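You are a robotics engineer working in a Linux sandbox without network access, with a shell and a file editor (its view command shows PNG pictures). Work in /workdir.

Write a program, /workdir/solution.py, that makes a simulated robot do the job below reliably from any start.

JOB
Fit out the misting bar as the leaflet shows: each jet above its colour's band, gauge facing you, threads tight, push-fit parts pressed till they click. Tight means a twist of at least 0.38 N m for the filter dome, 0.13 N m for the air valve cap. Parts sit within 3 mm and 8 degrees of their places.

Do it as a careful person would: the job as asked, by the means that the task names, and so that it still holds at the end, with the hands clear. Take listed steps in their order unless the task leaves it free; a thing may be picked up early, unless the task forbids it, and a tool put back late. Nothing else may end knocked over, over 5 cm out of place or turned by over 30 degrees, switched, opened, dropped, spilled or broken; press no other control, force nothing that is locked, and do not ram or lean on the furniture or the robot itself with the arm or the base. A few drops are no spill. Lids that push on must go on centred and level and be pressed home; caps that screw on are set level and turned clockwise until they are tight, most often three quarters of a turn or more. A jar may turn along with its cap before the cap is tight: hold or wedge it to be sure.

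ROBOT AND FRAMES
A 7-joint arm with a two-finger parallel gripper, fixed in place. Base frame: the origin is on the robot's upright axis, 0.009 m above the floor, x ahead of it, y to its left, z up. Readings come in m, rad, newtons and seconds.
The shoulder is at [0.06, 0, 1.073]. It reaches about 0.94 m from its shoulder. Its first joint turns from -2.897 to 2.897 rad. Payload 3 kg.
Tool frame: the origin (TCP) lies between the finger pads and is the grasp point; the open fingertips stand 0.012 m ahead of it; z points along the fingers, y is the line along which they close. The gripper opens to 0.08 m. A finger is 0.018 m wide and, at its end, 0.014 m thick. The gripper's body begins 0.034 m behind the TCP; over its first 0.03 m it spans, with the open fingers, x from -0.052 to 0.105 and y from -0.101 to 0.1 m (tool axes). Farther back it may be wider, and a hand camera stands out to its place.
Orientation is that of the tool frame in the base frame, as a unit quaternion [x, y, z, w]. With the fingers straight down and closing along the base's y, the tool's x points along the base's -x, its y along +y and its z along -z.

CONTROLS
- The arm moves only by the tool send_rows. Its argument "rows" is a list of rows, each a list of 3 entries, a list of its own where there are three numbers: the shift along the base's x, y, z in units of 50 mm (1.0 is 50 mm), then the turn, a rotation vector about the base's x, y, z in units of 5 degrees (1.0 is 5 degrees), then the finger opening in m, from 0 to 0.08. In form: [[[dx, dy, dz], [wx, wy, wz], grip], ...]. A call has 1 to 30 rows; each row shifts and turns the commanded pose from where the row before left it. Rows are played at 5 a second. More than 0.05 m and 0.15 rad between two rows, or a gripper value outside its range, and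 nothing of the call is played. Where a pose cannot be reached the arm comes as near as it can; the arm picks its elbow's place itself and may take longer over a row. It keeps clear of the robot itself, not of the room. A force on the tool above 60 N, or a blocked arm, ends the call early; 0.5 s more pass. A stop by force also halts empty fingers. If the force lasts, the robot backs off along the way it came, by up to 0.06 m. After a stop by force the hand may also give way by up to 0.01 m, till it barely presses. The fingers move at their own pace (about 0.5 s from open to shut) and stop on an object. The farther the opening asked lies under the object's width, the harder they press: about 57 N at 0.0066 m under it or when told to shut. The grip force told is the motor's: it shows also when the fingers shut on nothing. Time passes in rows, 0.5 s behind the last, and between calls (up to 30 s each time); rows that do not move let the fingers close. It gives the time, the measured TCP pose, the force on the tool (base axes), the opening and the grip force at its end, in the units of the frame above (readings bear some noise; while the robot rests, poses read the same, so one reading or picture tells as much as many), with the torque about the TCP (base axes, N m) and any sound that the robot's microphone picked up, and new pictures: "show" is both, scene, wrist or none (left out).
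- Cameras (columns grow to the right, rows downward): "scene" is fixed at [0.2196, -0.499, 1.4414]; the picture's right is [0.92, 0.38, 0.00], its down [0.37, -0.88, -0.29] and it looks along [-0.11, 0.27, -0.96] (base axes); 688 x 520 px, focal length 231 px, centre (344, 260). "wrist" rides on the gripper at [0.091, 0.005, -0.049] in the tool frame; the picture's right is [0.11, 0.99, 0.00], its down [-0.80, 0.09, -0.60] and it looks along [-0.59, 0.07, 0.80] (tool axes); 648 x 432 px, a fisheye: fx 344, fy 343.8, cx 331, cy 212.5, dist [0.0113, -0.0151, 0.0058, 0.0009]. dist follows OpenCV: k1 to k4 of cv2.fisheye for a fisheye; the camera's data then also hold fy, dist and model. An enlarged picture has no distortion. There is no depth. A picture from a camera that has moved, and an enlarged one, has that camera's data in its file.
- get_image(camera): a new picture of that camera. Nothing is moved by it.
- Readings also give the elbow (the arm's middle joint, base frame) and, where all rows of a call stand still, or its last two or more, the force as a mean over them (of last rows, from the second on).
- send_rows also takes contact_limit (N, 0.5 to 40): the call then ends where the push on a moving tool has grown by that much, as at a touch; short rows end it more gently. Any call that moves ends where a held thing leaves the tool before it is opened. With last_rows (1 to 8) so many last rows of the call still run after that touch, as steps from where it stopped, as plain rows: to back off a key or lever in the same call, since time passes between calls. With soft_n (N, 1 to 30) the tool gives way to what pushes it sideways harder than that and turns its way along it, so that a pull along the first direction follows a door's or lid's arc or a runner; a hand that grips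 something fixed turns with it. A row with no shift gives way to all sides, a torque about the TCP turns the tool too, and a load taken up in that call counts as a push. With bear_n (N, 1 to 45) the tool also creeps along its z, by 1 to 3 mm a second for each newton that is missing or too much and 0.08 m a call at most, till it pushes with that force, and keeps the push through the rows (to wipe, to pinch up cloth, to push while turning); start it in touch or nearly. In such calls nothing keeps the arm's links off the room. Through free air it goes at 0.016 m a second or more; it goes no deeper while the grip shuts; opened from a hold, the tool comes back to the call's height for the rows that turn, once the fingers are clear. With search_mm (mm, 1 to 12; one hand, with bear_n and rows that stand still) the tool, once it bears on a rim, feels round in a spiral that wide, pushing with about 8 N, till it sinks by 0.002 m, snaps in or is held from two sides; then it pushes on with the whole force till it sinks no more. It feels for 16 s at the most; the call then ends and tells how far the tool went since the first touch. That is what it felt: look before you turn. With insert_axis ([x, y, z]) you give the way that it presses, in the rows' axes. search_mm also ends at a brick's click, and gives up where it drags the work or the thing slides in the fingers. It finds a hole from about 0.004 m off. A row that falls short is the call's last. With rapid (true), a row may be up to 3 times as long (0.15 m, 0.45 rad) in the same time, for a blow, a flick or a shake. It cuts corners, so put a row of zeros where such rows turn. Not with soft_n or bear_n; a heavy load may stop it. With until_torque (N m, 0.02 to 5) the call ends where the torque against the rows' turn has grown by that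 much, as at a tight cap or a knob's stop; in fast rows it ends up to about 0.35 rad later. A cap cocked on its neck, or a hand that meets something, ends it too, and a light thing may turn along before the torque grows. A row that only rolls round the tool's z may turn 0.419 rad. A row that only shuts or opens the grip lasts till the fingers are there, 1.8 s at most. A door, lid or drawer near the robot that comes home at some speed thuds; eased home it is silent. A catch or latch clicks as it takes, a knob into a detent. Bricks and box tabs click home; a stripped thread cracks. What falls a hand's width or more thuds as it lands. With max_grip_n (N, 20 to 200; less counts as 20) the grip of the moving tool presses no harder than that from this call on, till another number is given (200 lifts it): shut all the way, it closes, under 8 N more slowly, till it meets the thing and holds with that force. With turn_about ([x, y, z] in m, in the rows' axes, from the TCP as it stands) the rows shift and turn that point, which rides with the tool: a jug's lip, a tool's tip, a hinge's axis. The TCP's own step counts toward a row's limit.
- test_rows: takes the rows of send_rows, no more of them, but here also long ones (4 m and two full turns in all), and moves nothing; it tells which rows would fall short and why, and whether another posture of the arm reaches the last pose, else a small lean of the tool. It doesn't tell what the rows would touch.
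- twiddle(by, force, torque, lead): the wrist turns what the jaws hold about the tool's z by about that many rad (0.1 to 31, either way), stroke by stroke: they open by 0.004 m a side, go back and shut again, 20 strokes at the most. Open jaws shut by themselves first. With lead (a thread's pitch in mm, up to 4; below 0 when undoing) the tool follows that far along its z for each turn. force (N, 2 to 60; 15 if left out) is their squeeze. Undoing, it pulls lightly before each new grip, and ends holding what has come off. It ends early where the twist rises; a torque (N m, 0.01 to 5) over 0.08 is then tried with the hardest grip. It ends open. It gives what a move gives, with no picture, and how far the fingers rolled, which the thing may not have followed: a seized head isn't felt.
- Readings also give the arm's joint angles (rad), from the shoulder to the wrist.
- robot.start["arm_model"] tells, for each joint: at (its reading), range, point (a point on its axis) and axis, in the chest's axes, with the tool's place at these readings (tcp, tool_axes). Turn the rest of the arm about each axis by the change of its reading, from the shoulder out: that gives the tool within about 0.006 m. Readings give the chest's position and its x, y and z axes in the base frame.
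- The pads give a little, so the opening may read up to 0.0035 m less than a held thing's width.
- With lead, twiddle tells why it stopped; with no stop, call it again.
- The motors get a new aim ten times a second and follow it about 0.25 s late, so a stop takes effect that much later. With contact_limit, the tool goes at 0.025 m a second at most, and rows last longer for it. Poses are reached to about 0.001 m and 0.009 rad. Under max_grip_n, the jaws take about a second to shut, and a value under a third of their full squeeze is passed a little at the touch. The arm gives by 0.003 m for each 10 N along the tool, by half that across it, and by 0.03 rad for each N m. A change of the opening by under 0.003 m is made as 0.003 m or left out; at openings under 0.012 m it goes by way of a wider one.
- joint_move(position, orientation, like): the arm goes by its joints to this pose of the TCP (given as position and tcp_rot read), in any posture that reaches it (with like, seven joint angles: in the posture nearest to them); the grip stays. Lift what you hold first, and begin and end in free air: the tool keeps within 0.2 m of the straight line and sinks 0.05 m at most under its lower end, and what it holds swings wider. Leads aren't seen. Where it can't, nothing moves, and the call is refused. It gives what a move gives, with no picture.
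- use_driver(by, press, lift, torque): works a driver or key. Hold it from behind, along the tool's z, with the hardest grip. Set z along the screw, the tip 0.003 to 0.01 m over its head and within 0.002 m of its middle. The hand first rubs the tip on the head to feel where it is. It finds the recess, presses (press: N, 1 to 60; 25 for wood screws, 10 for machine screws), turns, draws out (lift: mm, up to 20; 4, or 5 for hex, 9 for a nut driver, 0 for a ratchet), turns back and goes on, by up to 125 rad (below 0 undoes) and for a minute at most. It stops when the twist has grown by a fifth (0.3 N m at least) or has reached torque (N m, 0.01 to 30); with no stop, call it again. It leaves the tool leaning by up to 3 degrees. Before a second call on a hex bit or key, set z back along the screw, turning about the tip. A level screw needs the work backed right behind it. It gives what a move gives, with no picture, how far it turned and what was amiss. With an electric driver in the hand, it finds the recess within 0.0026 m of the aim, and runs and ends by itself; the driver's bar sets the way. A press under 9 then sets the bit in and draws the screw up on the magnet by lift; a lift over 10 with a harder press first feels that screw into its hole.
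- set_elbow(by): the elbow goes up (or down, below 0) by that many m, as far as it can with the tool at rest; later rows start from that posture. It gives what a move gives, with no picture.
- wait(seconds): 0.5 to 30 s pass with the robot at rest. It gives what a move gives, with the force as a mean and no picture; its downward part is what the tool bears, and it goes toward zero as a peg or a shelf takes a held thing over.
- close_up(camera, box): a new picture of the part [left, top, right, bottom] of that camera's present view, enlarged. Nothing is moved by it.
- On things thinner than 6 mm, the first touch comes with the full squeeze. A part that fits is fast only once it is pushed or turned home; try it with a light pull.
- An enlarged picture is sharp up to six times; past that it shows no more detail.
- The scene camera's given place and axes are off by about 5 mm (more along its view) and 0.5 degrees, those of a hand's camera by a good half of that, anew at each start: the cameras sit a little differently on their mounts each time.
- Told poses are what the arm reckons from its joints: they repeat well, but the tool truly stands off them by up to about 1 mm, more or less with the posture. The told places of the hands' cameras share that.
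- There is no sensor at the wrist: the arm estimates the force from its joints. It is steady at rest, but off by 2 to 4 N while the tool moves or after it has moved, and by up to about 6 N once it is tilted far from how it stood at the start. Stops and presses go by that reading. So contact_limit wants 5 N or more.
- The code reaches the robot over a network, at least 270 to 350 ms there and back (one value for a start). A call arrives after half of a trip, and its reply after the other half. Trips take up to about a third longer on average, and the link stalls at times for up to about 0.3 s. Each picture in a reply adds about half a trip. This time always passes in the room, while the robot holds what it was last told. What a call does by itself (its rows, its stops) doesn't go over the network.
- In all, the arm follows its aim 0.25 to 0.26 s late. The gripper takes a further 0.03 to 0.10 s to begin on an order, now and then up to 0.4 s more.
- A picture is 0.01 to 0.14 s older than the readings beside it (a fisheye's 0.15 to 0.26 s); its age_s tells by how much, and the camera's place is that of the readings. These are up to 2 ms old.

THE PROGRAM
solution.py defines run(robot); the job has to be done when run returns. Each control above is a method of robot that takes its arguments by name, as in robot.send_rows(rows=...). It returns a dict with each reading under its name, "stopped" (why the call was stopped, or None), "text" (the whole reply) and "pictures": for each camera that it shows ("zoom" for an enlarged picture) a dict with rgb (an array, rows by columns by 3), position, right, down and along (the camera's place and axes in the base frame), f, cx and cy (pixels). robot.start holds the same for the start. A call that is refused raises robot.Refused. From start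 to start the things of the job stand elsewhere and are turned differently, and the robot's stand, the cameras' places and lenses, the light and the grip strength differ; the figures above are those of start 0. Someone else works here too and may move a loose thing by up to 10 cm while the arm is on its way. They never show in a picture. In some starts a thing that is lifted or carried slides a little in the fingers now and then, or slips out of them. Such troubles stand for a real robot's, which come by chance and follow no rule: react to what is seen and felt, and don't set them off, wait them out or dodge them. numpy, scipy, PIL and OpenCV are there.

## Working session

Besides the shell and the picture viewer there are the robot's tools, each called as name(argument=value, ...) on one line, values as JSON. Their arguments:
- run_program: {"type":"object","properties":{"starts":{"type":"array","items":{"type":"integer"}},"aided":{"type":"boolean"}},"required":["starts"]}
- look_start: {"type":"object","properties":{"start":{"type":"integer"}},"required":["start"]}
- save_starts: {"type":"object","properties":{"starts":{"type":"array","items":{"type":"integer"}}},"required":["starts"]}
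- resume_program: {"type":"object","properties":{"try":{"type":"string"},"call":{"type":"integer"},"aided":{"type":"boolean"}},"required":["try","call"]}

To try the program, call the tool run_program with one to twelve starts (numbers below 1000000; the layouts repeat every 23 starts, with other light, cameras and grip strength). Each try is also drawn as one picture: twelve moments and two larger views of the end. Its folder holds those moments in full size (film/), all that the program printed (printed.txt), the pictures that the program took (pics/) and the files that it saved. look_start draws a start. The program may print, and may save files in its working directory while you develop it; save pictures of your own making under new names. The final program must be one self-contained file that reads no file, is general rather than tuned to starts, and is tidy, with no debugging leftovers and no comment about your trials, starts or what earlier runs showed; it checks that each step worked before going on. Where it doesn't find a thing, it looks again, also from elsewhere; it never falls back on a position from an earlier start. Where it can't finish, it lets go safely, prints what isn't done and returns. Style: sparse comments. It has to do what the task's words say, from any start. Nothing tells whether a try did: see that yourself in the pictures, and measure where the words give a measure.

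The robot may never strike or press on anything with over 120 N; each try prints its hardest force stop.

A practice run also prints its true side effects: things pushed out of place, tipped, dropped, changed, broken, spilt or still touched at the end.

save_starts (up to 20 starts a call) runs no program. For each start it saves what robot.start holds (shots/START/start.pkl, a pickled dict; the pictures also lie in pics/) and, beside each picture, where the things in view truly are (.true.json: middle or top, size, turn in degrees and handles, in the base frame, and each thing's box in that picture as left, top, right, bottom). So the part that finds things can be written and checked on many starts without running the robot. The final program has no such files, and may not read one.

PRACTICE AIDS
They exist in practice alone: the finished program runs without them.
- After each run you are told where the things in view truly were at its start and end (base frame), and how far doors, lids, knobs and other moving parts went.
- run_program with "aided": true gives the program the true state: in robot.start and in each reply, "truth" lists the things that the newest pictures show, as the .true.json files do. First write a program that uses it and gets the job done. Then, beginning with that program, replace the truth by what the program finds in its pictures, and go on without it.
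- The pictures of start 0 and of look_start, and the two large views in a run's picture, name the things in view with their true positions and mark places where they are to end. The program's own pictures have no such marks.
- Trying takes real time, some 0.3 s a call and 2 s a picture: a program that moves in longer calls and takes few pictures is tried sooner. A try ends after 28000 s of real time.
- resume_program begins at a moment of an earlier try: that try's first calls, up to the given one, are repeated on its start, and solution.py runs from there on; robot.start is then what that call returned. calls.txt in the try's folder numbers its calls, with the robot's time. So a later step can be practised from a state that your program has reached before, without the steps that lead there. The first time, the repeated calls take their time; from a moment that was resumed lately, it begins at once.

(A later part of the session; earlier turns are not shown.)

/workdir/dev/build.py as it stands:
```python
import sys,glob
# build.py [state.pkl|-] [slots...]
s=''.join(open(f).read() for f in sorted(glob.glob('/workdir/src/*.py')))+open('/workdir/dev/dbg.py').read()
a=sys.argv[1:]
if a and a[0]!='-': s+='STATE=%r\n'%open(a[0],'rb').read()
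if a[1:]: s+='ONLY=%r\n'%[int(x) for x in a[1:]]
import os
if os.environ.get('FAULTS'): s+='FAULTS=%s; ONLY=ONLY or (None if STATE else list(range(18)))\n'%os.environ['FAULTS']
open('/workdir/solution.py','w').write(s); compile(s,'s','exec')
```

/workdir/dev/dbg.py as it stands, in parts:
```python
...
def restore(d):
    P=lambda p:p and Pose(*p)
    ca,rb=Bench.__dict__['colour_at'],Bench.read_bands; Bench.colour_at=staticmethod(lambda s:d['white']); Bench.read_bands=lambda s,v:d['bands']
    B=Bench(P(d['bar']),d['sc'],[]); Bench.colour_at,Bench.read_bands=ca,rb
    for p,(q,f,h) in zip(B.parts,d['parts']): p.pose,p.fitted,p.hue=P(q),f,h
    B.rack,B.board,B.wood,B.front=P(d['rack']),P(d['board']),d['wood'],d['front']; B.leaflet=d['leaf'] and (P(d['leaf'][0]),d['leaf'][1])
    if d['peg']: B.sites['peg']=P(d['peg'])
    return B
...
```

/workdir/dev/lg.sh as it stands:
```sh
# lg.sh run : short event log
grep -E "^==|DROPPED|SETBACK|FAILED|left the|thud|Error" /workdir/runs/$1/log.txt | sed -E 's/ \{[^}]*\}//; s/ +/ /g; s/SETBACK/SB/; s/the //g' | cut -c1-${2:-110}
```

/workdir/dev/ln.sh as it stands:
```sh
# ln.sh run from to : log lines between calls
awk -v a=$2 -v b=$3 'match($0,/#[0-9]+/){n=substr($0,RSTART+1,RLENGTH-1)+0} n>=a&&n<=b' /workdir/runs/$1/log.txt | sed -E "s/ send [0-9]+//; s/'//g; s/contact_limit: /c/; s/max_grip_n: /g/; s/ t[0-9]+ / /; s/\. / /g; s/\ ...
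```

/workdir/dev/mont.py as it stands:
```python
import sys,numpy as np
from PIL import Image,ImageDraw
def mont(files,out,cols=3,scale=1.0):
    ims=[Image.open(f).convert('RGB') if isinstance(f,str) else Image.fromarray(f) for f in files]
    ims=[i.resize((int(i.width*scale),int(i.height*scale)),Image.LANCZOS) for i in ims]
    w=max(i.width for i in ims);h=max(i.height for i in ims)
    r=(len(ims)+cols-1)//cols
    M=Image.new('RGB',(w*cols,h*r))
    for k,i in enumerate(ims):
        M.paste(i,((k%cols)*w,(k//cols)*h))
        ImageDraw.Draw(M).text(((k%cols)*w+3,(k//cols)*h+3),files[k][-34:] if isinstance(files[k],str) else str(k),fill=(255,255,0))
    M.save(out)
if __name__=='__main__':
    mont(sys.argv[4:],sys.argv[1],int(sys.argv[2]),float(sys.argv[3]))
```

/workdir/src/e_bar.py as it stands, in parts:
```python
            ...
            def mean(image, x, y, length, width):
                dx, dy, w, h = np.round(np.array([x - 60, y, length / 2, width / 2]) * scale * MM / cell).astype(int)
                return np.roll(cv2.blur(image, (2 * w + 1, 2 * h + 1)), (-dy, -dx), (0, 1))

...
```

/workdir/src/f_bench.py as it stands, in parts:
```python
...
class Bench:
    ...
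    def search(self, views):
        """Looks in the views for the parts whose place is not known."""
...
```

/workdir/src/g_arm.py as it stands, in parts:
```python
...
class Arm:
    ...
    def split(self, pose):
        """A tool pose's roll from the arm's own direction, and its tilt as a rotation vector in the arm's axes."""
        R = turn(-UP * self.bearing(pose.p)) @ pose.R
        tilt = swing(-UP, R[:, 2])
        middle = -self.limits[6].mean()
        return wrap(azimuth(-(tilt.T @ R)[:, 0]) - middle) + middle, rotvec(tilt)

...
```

run_program(starts=[275,137,168,145])

```text
start 275: the program ran to its end; ended at 138 s after 56 calls; force stops 0; side effects: none; picture: runs/062_start275/film.png
truly, at the start (base frame, m): seal ring middle [0.191, 0.573, 0.768], turned -39.0 degrees; valve float middle [0.596, 0.145, 0.759], turned -130.0 degrees; mesh cartridge middle [0.306, 0.688, 0.771], turned -124.0 degrees; filter dome middle [0.316, 0.821, 0.766], turned -13.0 degrees; air valve cap middle [0.655, 0.127, 0.753], turned 141.0 degrees; small pressure gauge middle [0.434, 0.541, 0.755], turned -62.0 degrees; mist riser middle [0.489, 0.398, 0.787], turned 156.0 degrees; mist riser middle [0.535, 0.355, 0.787], turned -54.0 degrees; mist riser middle [0.582, 0.311, 0.787], turned 116.0 degrees; mist riser middle [0.628, 0.267, 0.787], turned -137.0 degrees; blue jet middle [0.507, 0.433, 0.749], turned 112.0 degrees; orange jet middle [0.649, 0.332, 0.749], turned -174.0 degrees; green jet middle [0.488, 0.226, 0.749], turned 104.0 degrees; mist spreader middle [0.312, 0.62, 0.749], turned 22.0 degrees; mist spreader middle [0.182, 0.496, 0.749], turned 88.0 degrees; mist spreader middle [0.408, 0.432, 0.749], turned 82.0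 degrees
truly, at the end (base frame, m): seal ring middle [0.191, 0.573, 0.768], turned -39.0 degrees; valve float middle [0.715, 0.356, 0.814], turned -114.0 degrees; mesh cartridge middle [0.306, 0.688, 0.771], turned -124.0 degrees; filter dome middle [0.316, 0.821, 0.766], turned -13.0 degrees; air valve cap middle [0.655, 0.127, 0.753], turned 141.0 degrees; small pressure gauge middle [0.434, 0.541, 0.755], turned -62.0 degrees; mist riser middle [0.489, 0.398, 0.787], turned 156.0 degrees; mist riser middle [0.535, 0.355, 0.787], turned -54.0 degrees; mist riser middle [0.582, 0.311, 0.787], turned 116.0 degrees; mist riser middle [0.628, 0.267, 0.787], turned -137.0 degrees; blue jet middle [0.486, 0.473, 0.748], turned 22.0 degrees; orange jet middle [0.649, 0.332, 0.749], turned -174.0 degrees; green jet middle [0.488, 0.226, 0.749], turned 104.0 degrees; red jet middle [0.55, 0.413, 0.748], turned -166.0 degrees; mist spreader middle [0.312, 0.62, 0.749], turned 22.0 degrees; mist spreader middle [0.182, 0.496, 0.749], turned 88.0 degrees

start 137: the program ran to its end; ended at 144 s after 57 calls; force stops 0; side effects: none; picture: runs/062_start137/film.png
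truly, at the start (base frame, m): seal ring middle [0.191, 0.573, 0.768], turned -39.0 degrees; valve float middle [0.596, 0.145, 0.759], turned -130.0 degrees; mesh cartridge middle [0.307, 0.688, 0.771], turned -124.0 degrees; filter dome middle [0.316, 0.821, 0.766], turned -13.0 degrees; air valve cap middle [0.655, 0.127, 0.753], turned 141.0 degrees; small pressure gauge middle [0.435, 0.542, 0.756], turned -62.0 degrees; mist riser middle [0.489, 0.398, 0.787], turned 156.0 degrees; mist riser middle [0.535, 0.355, 0.787], turned -54.0 degrees; mist riser middle [0.582, 0.311, 0.787], turned 116.0 degrees; mist riser middle [0.628, 0.267, 0.787], turned -137.0 degrees; blue jet middle [0.507, 0.432, 0.749], turned 112.0 degrees; orange jet middle [0.649, 0.331, 0.749], turned -174.0 degrees; green jet middle [0.488, 0.226, 0.749], turned 104.0 degrees; red jet middle [0.536, 0.404, 0.748], turned 32.0 degrees; mist spreader middle [0.313, 0.62, 0.749], turned 22.0 degrees; mist spreader middle [0.182, 0.496, 0.749], turned 88.0 degrees
truly, at the end (base frame, m): seal ring middle [0.191, 0.573, 0.768], turned -39.0 degrees; valve float middle [0.715, 0.356, 0.814], turned -115.0 degrees; mesh cartridge middle [0.307, 0.688, 0.771], turned -124.0 degrees; filter dome middle [0.316, 0.821, 0.766], turned -13.0 degrees; air valve cap middle [0.655, 0.127, 0.753], turned 141.0 degrees; small pressure gauge middle [0.435, 0.542, 0.756], turned -62.0 degrees; mist riser middle [0.489, 0.398, 0.787], turned 156.0 degrees; mist riser middle [0.535, 0.355, 0.787], turned -54.0 degrees; mist riser middle [0.582, 0.311, 0.787], turned 116.0 degrees; mist riser middle [0.628, 0.267, 0.787], turned -137.0 degrees; blue jet middle [0.495, 0.452, 0.748], turned 24.0 degrees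; orange jet middle [0.649, 0.331, 0.749], turned -174.0 degrees; green jet middle [0.488, 0.226, 0.749], turned 104.0 degrees; red jet middle [0.536, 0.404, 0.748], turned 32.0 degrees; mist spreader middle [0.313, 0.62, 0.749], turned 22.0 degrees; mist spreader middle [0.182, 0.496, 0.749], turned 88.0 degrees

start 168: the program ran to its end; ended at 166 s after 68 calls; force stops 0; side effects: none; picture: runs/062_start168/film.png
truly, at the start (base frame, m): seal ring middle [-0.002, 0.678, 0.76], turned -56.0 degrees; valve float middle [0.233, 0.578, 0.751], turned -162.0 degrees; mesh cartridge middle [0.057, 0.758, 0.763], turned 35.0 degrees; filter dome middle [0.206, 0.486, 0.758], turned 119.0 degrees; air valve cap middle [0.514, 0.323, 0.745], turned 36.0 degrees; small pressure gauge middle [0.24, 0.661, 0.748], turned -33.0 degrees; mist riser middle [0.365, 0.556, 0.777], turned 63.0 degrees; mist riser middle [0.414, 0.523, 0.777], turned -44.0 degrees; mist riser middle [0.464, 0.489, 0.777], turned -176.0 degrees; mist riser middle [0.514, 0.456, 0.777], turned 96.0 degrees; blue jet middle [0.4, 0.368, 0.741], turned 83.0 degrees; orange jet middle [0.439, 0.383, 0.741], turned 123.0 degrees; green jet middle [0.542, 0.51, 0.749], turned -102.0 degrees; red jet middle [0.444, 0.569, 0.749], turned 115.0 degrees; mist spreader middle [0.607, 0.425, 0.742], turned 85.0 degrees; mist spreader middle [0.292, 0.405, 0.742], turned -153.0 degrees
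truly, at the end (base frame, m): seal ring middle [-0.002, 0.678, 0.76], turned -56.0 degrees; valve float middle [0.521, 0.559, 0.803], turned 167.0 degrees; mesh cartridge middle [0.057, 0.758, 0.763], turned 35.0 degrees; filter dome middle [0.206, 0.486, 0.758], turned 119.0 degrees; air valve cap middle [0.514, 0.323, 0.745], turned 36.0 degrees; small pressure gauge middle [0.24, 0.661, 0.748], turned -33.0 degrees; mist riser middle [0.365, 0.556, 0.777], turned 63.0 degrees; mist riser middle [0.414, 0.523, 0.777], turned -44.0 degrees; mist riser middle [0.464, 0.489, 0.777], turned -176.0 degrees; mist riser middle [0.514, 0.456, 0.777], turned 96.0 degrees; blue jet middle [0.4, 0.368, 0.741], turned 83.0 degrees; orange jet middle [0.439, 0.383, 0.741], turned 123.0 degrees; green jet middle [0.542, 0.51, 0.749], turned -102.0 degrees; red jet middle [0.587, 0.357, 0.741], turned 38.0 degrees; mist spreader middle [0.607, 0.425, 0.742], turned 85.0 degrees; mist spreader middle [0.292, 0.405, 0.742], turned -153.0 degrees

start 145: the program ran to its end; ended at 218 s after 79 calls; force stops 0; side effects: none; picture: runs/062_start145/film.png
truly, at the start (base frame, m): seal ring middle [-0.002, 0.678, 0.76], turned -57.0 degrees; valve float middle [0.233, 0.578, 0.751], turned -162.0 degrees; mesh cartridge middle [0.057, 0.758, 0.763], turned 35.0 degrees; filter dome middle [0.206, 0.486, 0.758], turned 119.0 degrees; air valve cap middle [0.514, 0.323, 0.745], turned 36.0 degrees; small pressure gauge middle [0.239, 0.661, 0.748], turned -33.0 degrees; mist riser middle [0.365, 0.556, 0.777], turned 63.0 degrees; mist riser middle [0.414, 0.523, 0.777], turned -44.0 degrees; mist riser middle [0.464, 0.489, 0.777], turned -176.0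 degrees; mist riser middle [0.514, 0.456, 0.777], turned 96.0 degrees; blue jet middle [0.4, 0.368, 0.741], turned 83.0 degrees; orange jet middle [0.439, 0.383, 0.741], turned 123.0 degrees; green jet middle [0.542, 0.51, 0.749], turned -102.0 degrees; red jet middle [0.444, 0.569, 0.749], turned 115.0 degrees; mist spreader middle [0.607, 0.426, 0.742], turned 85.0 degrees; mist spreader middle [0.292, 0.405, 0.742], turned -153.0 degrees
truly, at the end (base frame, m): seal ring middle [-0.002, 0.678, 0.76], turned -57.0 degrees; valve float middle [0.521, 0.56, 0.803], turned 167.0 degrees; mesh cartridge middle [0.057, 0.758, 0.763], turned 35.0 degrees; filter dome middle [0.206, 0.486, 0.758], turned 119.0 degrees; air valve cap middle [0.514, 0.323, 0.745], turned 36.0 degrees; small pressure gauge middle [0.239, 0.661, 0.748], turned -33.0 degrees; mist riser middle [0.365, 0.556, 0.777], turned 63.0 degrees; mist riser middle [0.414, 0.523, 0.777], turned -44.0 degrees; mist riser middle [0.464, 0.489, 0.777], turned -176.0 degrees; mist riser middle [0.514, 0.456, 0.777], turned 96.0 degrees; blue jet middle [0.4, 0.368, 0.741], turned 83.0 degrees; orange jet middle [0.439, 0.383, 0.741], turned 123.0 degrees; green jet middle [0.542, 0.51, 0.749], turned -102.0 degrees; red jet middle [0.564, 0.377, 0.741], turned -121.0 degrees; mist spreader middle [0.607, 0.426, 0.742], turned 85.0 degrees; mist spreader middle [0.292, 0.405, 0.742], turned -153.0 degrees
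```

```bash
cd /workdir; for s in 275 137 168 145; do echo $s; sh dev/ln.sh 062_start$s 34 66 | sed '/== /,$d' | grep -E "sight|\{c|SB" | cut -c1-110; done
```

```text
275
 sight#35 blue jet 0.95 [ 88.8 -96.4 7.8] tilt 89.3 az 156 moved [1.1 0.1 1.9]
 #38 {c9} [128.2 -87.3 48.3] F [ 2 -0 1] w79.7 g0.1 
 #39 {c8} [ 82.6 -73.9 49.1] F [ 5 -1 3] w79.6 g0.1 
 sight#42 blue jet 0.96 [ 45.1 -82.5 8.1] tilt 89.6 az 156 moved [1.9 0.9 0.3]
137
 sight#35 blue jet 0.78 [ 88.7 -95.4 6.7] tilt 88.2 az 157 moved [-0.1 0.7 -1.6]
 #38 {c9} [ 50.1 -86 47.7] F [ 1 -1 2] w79.8 g0.1 
 #39 {c8} [ 26.7 -79.3 48.4] F [ 1 -1 0] w79.8 g0.0 TOUCH 
 sight#43 blue jet 0.95 [ 66.2 -90.2 8.3] tilt 89.6 az 158 moved [ 0.8 -1.6 1.6]
168
 sight#35 red jet 0.98 [176.1 -22.2 15.3] tilt 89.6 az -35 moved [ 0.3 0.3 -0.7]
 #38 {c9} [122.6 -32.6 32.4] F [0 0 0] w79.6 g0.1 
 #39 {c8} [145.1 -38.9 32.6] F [-1 1 0] w79.6 g0.1 
 sight#43 red jet 0.99 [194 -26.4 16.6] tilt 89.8 az -21 moved [-4.7 1.8 1.3]
 sight#45 red jet 0.98 [194 -26.2 16.3] tilt 89.9 az -21 moved [ 0 0.2 -0.3]
 #47 {c9} [208 -36.8 26.6] F [-1 -0 -0] w37.6 g0.1 
 #49 {c40} [208 -37.2 50.1] F [-1 1 0] w29.8 g16.5 
 #52 {c7} [ 419 -145.2 18.7] F [-2 1 1] w29.6 g16.3 
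145
 sight#35 red jet 0.99 [176.1 -22.3 15.4] tilt 89.8 az -35 moved [ 0.1 0.4 -0.5]
 #38 {c9} [122.5 -32.9 32 ] F [ 2 -2 -0] w79.6 g0.0 
 #39 {c8} [144.4 -39.7 32.1] F [ 1 -0 -0] w79.6 g0.1 
 sight#42 red jet 0.97 [193.7 -27.1 15.1] tilt 90.2 az -24 moved [-4.3 2 -0.3]
 sight#44 red jet 0.97 [193.9 -26.9 15 ] tilt 89.6 az -24 moved [ 0.2 0.2 -0.1]
 #46 {c6} [208 -39.6 36.8] F [ 2 -2 -0] w0.0 g27.0 TOUCH 
 #49 {c20} [204.2 -45 36.6] F [ 5 -2 4] w0.0 g27.0 
 sight#52 red jet 0.98 [190.6 -29.8 15.9] tilt 89.8 az -24 moved [0.5 2 0.9]
 sight#54 red jet 0.95 [190.3 -29.1 15.7] tilt 89.6 az -24 moved [-0.3 0.7 -0.2]
 #56 {c9} [193 -39.1 25.7] F [ 0 -1 -1] w59.0 g0.0 
 #58 {c40} [192.9 -39.3 49.1] F [ 0 -3 -0] w29.4 g18.1 
 #62 {c7} [ 392.8 -140.6 17.7] F [ 2 -2 -1] w29.4 g18.8 
```

```bash
cd /workdir; sed -i "s/for p,(q,f,h) in zip(B.parts,d\['parts'\]): p.pose,p.fitted,p.hue=P(q),f,h$/for p,(q,f,h) in zip(B.parts,d['parts']): p.pose,p.fitted,p.hue=P(q),f,h; p.offered=p.handled=q is None/" dev/dbg.py; python dev/build.py runs/061_start256/s222.pkl 5
```

```text
(no output)
```

resume_program(try="061_start256", call=222)

```text
start 256: the program ran to its end; ended at 668 s after 24 calls; force stops 0; side effects: none; picture: runs/063_start256/film.png
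truly, at the start (base frame, m): seal ring middle [0.166, 0.582, 0.774], turned -35.0 degrees; valve float middle [0.824, 0.191, 0.765], turned 90.0 degrees; mesh cartridge middle [0.426, 0.494, 0.777], turned 105.0 degrees; filter dome middle [0.064, 0.715, 0.772], turned -63.0 degrees; air valve cap middle [0.311, 0.552, 0.76], turned -58.0 degrees; small pressure gauge middle [0.309, 0.452, 0.758], turned -59.0 degrees; mist riser middle [0.49, 0.378, 0.791], turned -175.0 degrees; mist riser middle [0.544, 0.352, 0.791], turned -165.0 degrees; mist riser middle [0.597, 0.327, 0.791], turned -59.0 degrees; mist riser middle [0.651, 0.301, 0.791], turned -27.0 degrees; blue jet middle [0.771, 0.436, 0.756], turned 178.0 degrees; orange jet middle [0.635, 0.166, 0.756], turned -147.0 degrees; green jet middle [0.425, 0.272, 0.756], turned -25.0 degrees; red jet middle [0.775, 0.338, 0.756], turned 69.0 degrees; mist spreader middle [0.33, 0.363, 0.756], turned -57.0 degrees; mist spreader middle [0.457, 0.427, 0.756], turned -145.0 degrees
truly, at the end (base frame, m): seal ring middle [0.338, 0.671, 0.807], turned -43.0 degrees; filter dome middle [0.338, 0.67, 0.841], turned -12.0 degrees; air valve cap middle [0.661, 0.448, 0.827], turned 83.0 degrees; small pressure gauge middle [0.395, 0.631, 0.826], turned -35.0 degrees; mist riser middle [0.49, 0.378, 0.791], turned -175.0 degrees; mist riser middle [0.544, 0.352, 0.791], turned -165.0 degrees; mist riser middle [0.597, 0.327, 0.791], turned -59.0 degrees; mist riser middle [0.651, 0.301, 0.791], turned -27.0 degrees; blue jet middle [0.771, 0.436, 0.756], turned 178.0 degrees; orange jet middle [0.635, 0.166, 0.756], turned -147.0 degrees; green jet middle [0.425, 0.272, 0.756], turned -25.0 degrees; red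 jet middle [0.775, 0.338, 0.756], turned 69.0 degrees; mist spreader middle [0.457, 0.427, 0.756], turned -145.0 degrees; mist spreader middle [0.375, 0.403, 0.756], turned 96.0 degrees; mist spreader middle [0.387, 0.453, 0.756], turned -5.0 degrees; leaflet middle [0.575, 0.735, 0.883], turned -30.0 degrees
```

```bash
cd /workdir; for s in 262 265; do a=$(grep -m1 "slot 1 ring" runs/061_start$s/log.txt | sed -E 's/== #([0-9]+).*/\1/'); sh dev/ln.sh 061_start$s $a 999 | awk '/slot 1 ring/{n++} n<3' | grep -v wait | cut -c1-110 | awk '/SB/{f=1} {a[NR]=$0} f&&!d{d=NR} END{for(i=d-9;i<=d+9;i++)print a[i]}'; echo; done; grep -c "ring has slipped" runs/0{52,54,59,61}_*/log.txt | grep -v ":0"
```

```text
 #74 [-172.9 -208 29.7] F [ 1 1 -2] w58.9 g0.1 
 #75 {g200} [-172.9 -208 29.7] F [ 1 1 -2] w54.1 g0.0 
 #76 {g200} [-172.9 -208 29.7] F [ 1 1 -2] w58.9 g0.1 
 #77 [-172.9 -208 29.7] F [ 1 0 -2] w58.9 g0.2 
 #78 {g200} [-172.9 -208 29.7] F [ 1 0 -2] w53.1 g0.8 
 #82 {c40} [-172.9 -207.7 53.7] F [ 1 -1 -0] w53.1 g0.4 
 hold#83 ring 0.95 d [0.33 0.07 0.31] rot [-0.12 -0.38 0.01] grip [0.33 0.07 3.71]
 #84 [-148.3 -57.9 101.7] F [-0 -0 -1] w53.1 g0.0 
 #85 [-139.4 1.6 82.6] F [ 0 -1 -1] w53.1 g0.1 
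SB check_hold ring has slipped out of fingers
 hold#86 ring 0.00 d [0 0 0] rot [0 0 0] grip [0.33 0.07 3.71]
 #87 [-139.4 1.6 82.7] F [ 0 -1 -1] w53.1 g0.0 
 #88 {g200} [-139.4 1.6 82.7] F [ 0 -1 -1] w53.1 g0.0 
 #89 {c20} [-139.3 1.3 115.4] F [ 0 -0 0] w53.1 g0.1 
== #89 slot 1 ring None
 #90 [-121 -15.7 197.5] F [ 0 0 -0] w80.0 g0.1 
 #92 [-115.7 -19.8 241.7] F [ 3 -1 0] w80.0 g0.1 
 #94 [-162.9 -154.4 64 ] F [ 1 1 -1] w70.1 g0.1 
 sight#95 ring 0.94 [-162.5 -153.9 9.5] tilt 20.2 az 80 moved [0.2 0.6 0.7]

 #139 [-129.9 0.4 57.9] F [ 1 -2 -0] w55.4 g0.0 
 #140 {g200} [-129.9 0.4 57.9] F [ 0 -2 -0] w51.3 g0.1 
 #141 {g200} [-129.9 0.4 57.9] F [ 1 -2 -0] w55.4 g0.1 
 #142 [-130.5 0.3 58.1] F [ 0 -3 1] w55.4 g0.0 
 #143 {g200} [-130.1 0.5 58 ] F [-1 -4 1] w51.0 g16.5 
 #144 {g200} [-130.1 0.5 58 ] F [ 0 -4 1] w55.1 g0.2 
 #145 [-130.1 0.5 58 ] F [ 0 -4 0] w55.1 g0.0 
 #146 {g200} [-130.1 0.5 58 ] F [ 0 -4 0] w51.3 g0.4 
 #150 {c40} [-129.9 0.7 82.3] F [-1 -3 -3] w51.0 g0.1 
SB check_hold ring has slipped out of fingers
 hold#151 ring 0.00 d [0 0 0] rot [0 0 0] grip [-0 -0 3.18]
 #152 [-130 0.6 82.2] F [-1 -3 -3] w51.0 g0.1 
 #153 {g200} [-130 0.6 82.2] F [-1 -3 -3] w51.0 g0.1 
 #154 {c20} [-130.3 0.6 114.4] F [-0 -0 -1] w51.0 g0.1 






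runs/052_start126/log.txt:1
runs/054_start145/log.txt:1
runs/054_start146/log.txt:2
runs/054_start155/log.txt:1
runs/054_start156/log.txt:1
runs/054_start157/log.txt:1
runs/061_start262/log.txt:1
runs/061_start265/log.txt:1
```

```bash
cd /workdir; sh dev/ln.sh 061_start265 60 165 | grep -v -E "wait|g200" | cut -c1-110 | tail -50; cd runs/061_start265; python /workdir/dev/mont.py /tmp/a.png 3 0.7 $(ls d*ring.jpg | tail -6)
```

```text
 #81 [-177.1 -189.8 28.3] F [-1 -3 -1] w55.4 g0.1 
 #87 [-177.1 -189.8 28.3] F [-1 -3 -1] w55.4 g0.1 
 #90 [-177.3 -189.8 28.4] F [-0 -2 -1] w55.1 g0.0 
 #94 [-177.2 -189.9 28.4] F [-0 -2 -1] w55.4 g0.0 
 #97 [-176.8 -189.6 28.3] F [ 1 -2 -1] w55.4 g0.1 
 #101 [-176.8 -189.8 28.3] F [ 1 -2 -0] w55.8 g0.1 
 #106 {c40} [-176.5 -189.7 52.6] F [-0 -3 -4] w50.7 g0.7 
 hold#107 ring 0.96 d [-0.43 0.09 -0.23] rot [ 0.15 -0.23 0.01] grip [-0.44 0.09 4.12]
 #108 [-138.2 -34.7 97.3] F [-0 -3 -3] w50.7 g0.7 
 #109 [-129.8 -0.7 78.4] F [-1 -2 -2] w50.7 g0.5 
 hold#110 ring 0.96 d [ 0.45 -0.22 0.4 ] rot [-0.14 0.07 0.18] grip [ 0.01 -0.13 4.52]
 mouth#111 [-1.82 1.36 -0.96] q [ 0.9 0.92 0.46 1.46 -0.47 0.88 0.15]
 #112 [-130.9 1.1 75.2] F [-1 -1 -0] w50.7 g1.2 
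 #113 {c8} [-130.9 1 68.7] F [-1 -0 1] w50.7 g1.1 
 lowered#113: calls 1 tool-lowest [ 0 -0.3 0.4] allowed 1.5 lean 0
 #115 [-130.8 1.2 113.5] F [-1 -2 -1] w60.9 g0.0 
 seat#116 ring 0.60 [-130.5 1.2 54.4] tilt 8.3 az -58 moved [-1.6 1.2 -1.6]
== #116 slot 1 ring [-130.5 1.2 54.4] tilt 8.3 az -58
 #117 [-149.9 18.3 222.7] F [ 1 -1 -2] w79.9 g0.0 
 sight#118 ring 0.99 [-130.8 1.6 55.9] tilt 0.6 az -85 moved [-0.3 0.4 1.5]
 #119 [-130.8 1.6 104.5] F [-0 -3 0] w57.8 g0.0 
 sight#120 ring 0.61 [-130.3 1.1 54.3] tilt 11.7 az -50 moved [ 0.5 -0.5 -1.6]
 #121 [-130.3 0.4 92.6] F [ 1 -2 1] w57.8 g0.0 
 #122 {c9} [-130 0.2 57.9] F [-1 -1 -1] w57.8 g0.0 
 #124 [-130 0.3 58 ] F [-1 -2 -1] w54.7 g0.0 
 #127 [-130.1 0.1 58 ] F [-1 -1 -0] w55.8 g0.0 
 #130 [-130.2 -0.2 57.8] F [ 1 -1 0] w55.8 g0.0 
 #133 [-130 0.1 58.1] F [ 0 -1 0] w55.8 g0.1 
 #136 [-129.9 0.4 57.9] F [ 0 -2 1] w55.4 g0.1 
 #139 [-129.9 0.4 57.9] F [ 1 -2 -0] w55.4 g0.0 
 #142 [-130.5 0.3 58.1] F [ 0 -3 1] w55.4 g0.0 
 #145 [-130.1 0.5 58 ] F [ 0 -4 0] w55.1 g0.0 
 #150 {c40} [-129.9 0.7 82.3] F [-1 -3 -3] w51.0 g0.1 
SB check_hold ring has slipped out of fingers
 hold#151 ring 0.00 d [0 0 0] rot [0 0 0] grip [-0 -0 3.18]
 #152 [-130 0.6 82.2] F [-1 -3 -3] w51.0 g0.1 
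 #154 {c20} [-130.3 0.6 114.4] F [-0 -0 -1] w51.0 g0.1 
== #154 slot 1 ring None
 #155 [-103.8 -14.9 205.2] F [-2 -1 -0] w79.9 g0.1 
FILLED ring
== #156 slot 2 cartridge [-318.3 -100.6 0.8] tilt 0.5 az -160
 #157 [-318.7 -100.9 102.6] F [ 0 -2 -0] w44.9 g0.0 
 sight#158 cartridge 0.89 [-319.6 -101.3 0.5] tilt 0.7 az 143 moved [-1.3 -0.7 -0.3]
 #159 [-320.2 -101.1 90.7] F [ 1 -2 -0] w44.9 g0.0 
 #160 {c9} [-320.1 -101 53.1] F [ 1 -3 1] w44.9 g0.0 
 #161 {g30} [-320.1 -101 53.2] F [ 1 -3 1] w28.2 g25.2 
 #162 {c40} [-320.6 -101.1 77.6] F [-0 -2 -1] w28.2 g25.5 
 #163 [-128.9 0.4 126.3] F [ 0 -2 0] w28.2 g25.1 
 hold#164 cartridge 0.88 d [ 0.11 -0.21 0.5 ] rot [-0.07 0.15 -0.01] grip [ 0.11 -0.21 1.37]
 mouth#165 [-1.2 0.95 -0.06] q [ 0.87 0.84 0.49 1.47 -0.45 0.95 0.15]
```

View /tmp/a.png

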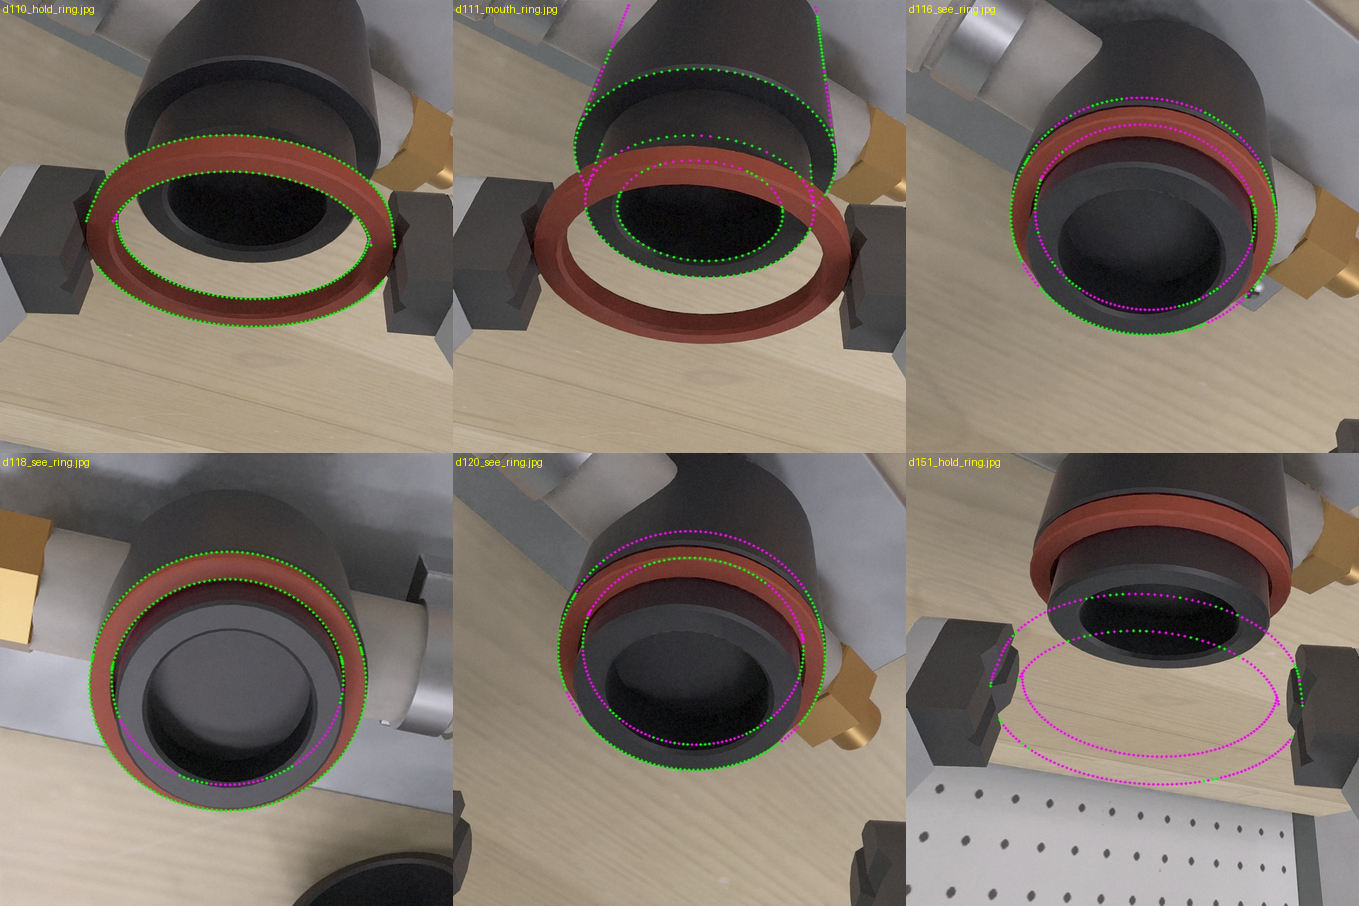

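```bash
cd /workdir; cat > dev/mouths.py <<'E'
import re,glob,sys,numpy as np
np.set_printoptions(precision=1,suppress=True)
D={};S={}
for r in sys.argv[1:]:
  for f in sorted(glob.glob(f'/workdir/runs/{r}_*/log.txt')):
    k=None
    for l in open(f):
        if l[:2]=='==': k=l.split()[4]; k='jet' if 'jet' in l else k
        if l.startswith(' mouth'): D.setdefault(k,[]).append(([float(v) for v in re.search(r'\[([^\]]*)\]',l).group(1).split()],f.split('/')[-2]))
        if l.startswith(' seat') and 'moved [' in l: S.setdefault(k,[]).append(([float(v) for v in re.search(r'moved \[([^\]]*)\]',l).group(1).split()],f.split('/')[-2],float(re.search(r' (\d\.\d\d) ',l).group(1))))
for k,v in D.items():
    a=np.array([x for x,_ in v]); n=np.hypot(a[:,0],a[:,1]); print(k,len(a),'mean',a.mean(0),'sd',a.std(0),'worst',[(round(n[i],1),v[i][1][9:]) for i in np.argsort(-n)[:3]])
for k,v in S.items():
    a=np.array([x[0] for x in v]); n=np.hypot(a[:,0],a[:,1]); sc=np.array([x[2] for x in v]); print('seat',k,len(a),'worst',[(round(n[i],1),v[i][1][9:]) for i in np.argsort(-n)[:3]],'low',[(sc[i],v[i][1][9:]) for i in np.argsort(sc)[:4]])
E
python dev/mouths.py 052 059 061 | sed 's/np.float64//g'
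```

```text
float 35 mean [0.2 0.1 0. ] sd [0.4 0.3 0.2] worst [((1.2), '120'), ((0.9), '263'), ((0.9), '169')]
ring 35 mean [-0.5  0.4 -0.5] sd [0.6 0.4 0.3] worst [((2.3), '265'), ((2.1), '125'), ((1.4), '267')]
cartridge 35 mean [-0.2 -0.  -0. ] sd [0.4 0.5 0.2] worst [((1.5), '265'), ((1.3), '125'), ((1.0), '269')]
cap 35 mean [0.1 0.2 0. ] sd [0.4 0.4 0.3] worst [((1.3), '120'), ((0.9), '258'), ((0.9), '169')]
dome 43 mean [-0.2  0.1 -0. ] sd [0.6 0.6 0.2] worst [((1.9), '125'), ((1.9), '265'), ((1.3), '181')]
gauge 62 mean [-0.  -0.1  0. ] sd [0.5 0.4 0.3] worst [((1.5), '275'), ((1.5), '137'), ((1.3), '124')]
riser 132 mean [ 0.  -0.2  0.2] sd [0.2 0.2 0.2] worst [((0.9), '115'), ((0.7), '161'), ((0.7), '125')]
jet 132 mean [-0.  0.  0.] sd [0.4 0.3 0.3] worst [((1.3), '181'), ((1.3), '120'), ((1.2), '263')]
spreader 117 mean [-0.   0.2 -0. ] sd [0.3 0.2 0.2] worst [((1.1), '265'), ((0.9), '125'), ((0.8), '127')]
seat float 35 worst [((1.3), '169'), ((1.1), '263'), ((1.0), '125')] low [((0.94), '269'), ((0.95), '131'), ((0.96), '137'), ((0.96), '126')]
seat ring 37 worst [((2.0), '265'), ((1.5), '258'), ((1.3), '137')] low [((0.6), '265'), ((0.91), '181'), ((0.92), '137'), ((0.92), '125')]
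seat cartridge 35 worst [((1.2), '179'), ((1.1), '168'), ((1.1), '169')] low [((0.76), '125'), ((0.76), '263'), ((0.78), '265'), ((0.8), '124')]
seat cap 70 worst [((1.0), '120'), ((0.9), '263'), ((0.9), '269')] low [((0.96), '258'), ((0.97), '120'), ((0.97), '127'), ((0.98), '127')]
seat dome 79 worst [((1.5), '125'), ((1.4), '137'), ((1.4), '269')] low [((0.84), '262'), ((0.86), '162'), ((0.89), '265'), ((0.9), '124')]
seat gauge 62 worst [((1.4), '118'), ((1.2), '262'), ((1.2), '264')] low [((0.88), '120'), ((0.9), '126'), ((0.9), '265'), ((0.9), '181')]
seat riser 132 worst [((0.6), '263'), ((0.6), '265'), ((0.5), '174')] low [((0.84), '120'), ((0.84), '120'), ((0.85), '120'), ((0.91), '117')]
seat jet 132 worst [((1.2), '120'), ((1.1), '263'), ((0.9), '118')] low [((0.93), '181'), ((0.94), '129'), ((0.94), '258'), ((0.95), '127')]
seat spreader 117 worst [((0.6), '125'), ((0.6), '118'), ((0.6), '269')] low [((0.76), '267'), ((0.77), '120'), ((0.77), '174'), ((0.77), '176')]
```

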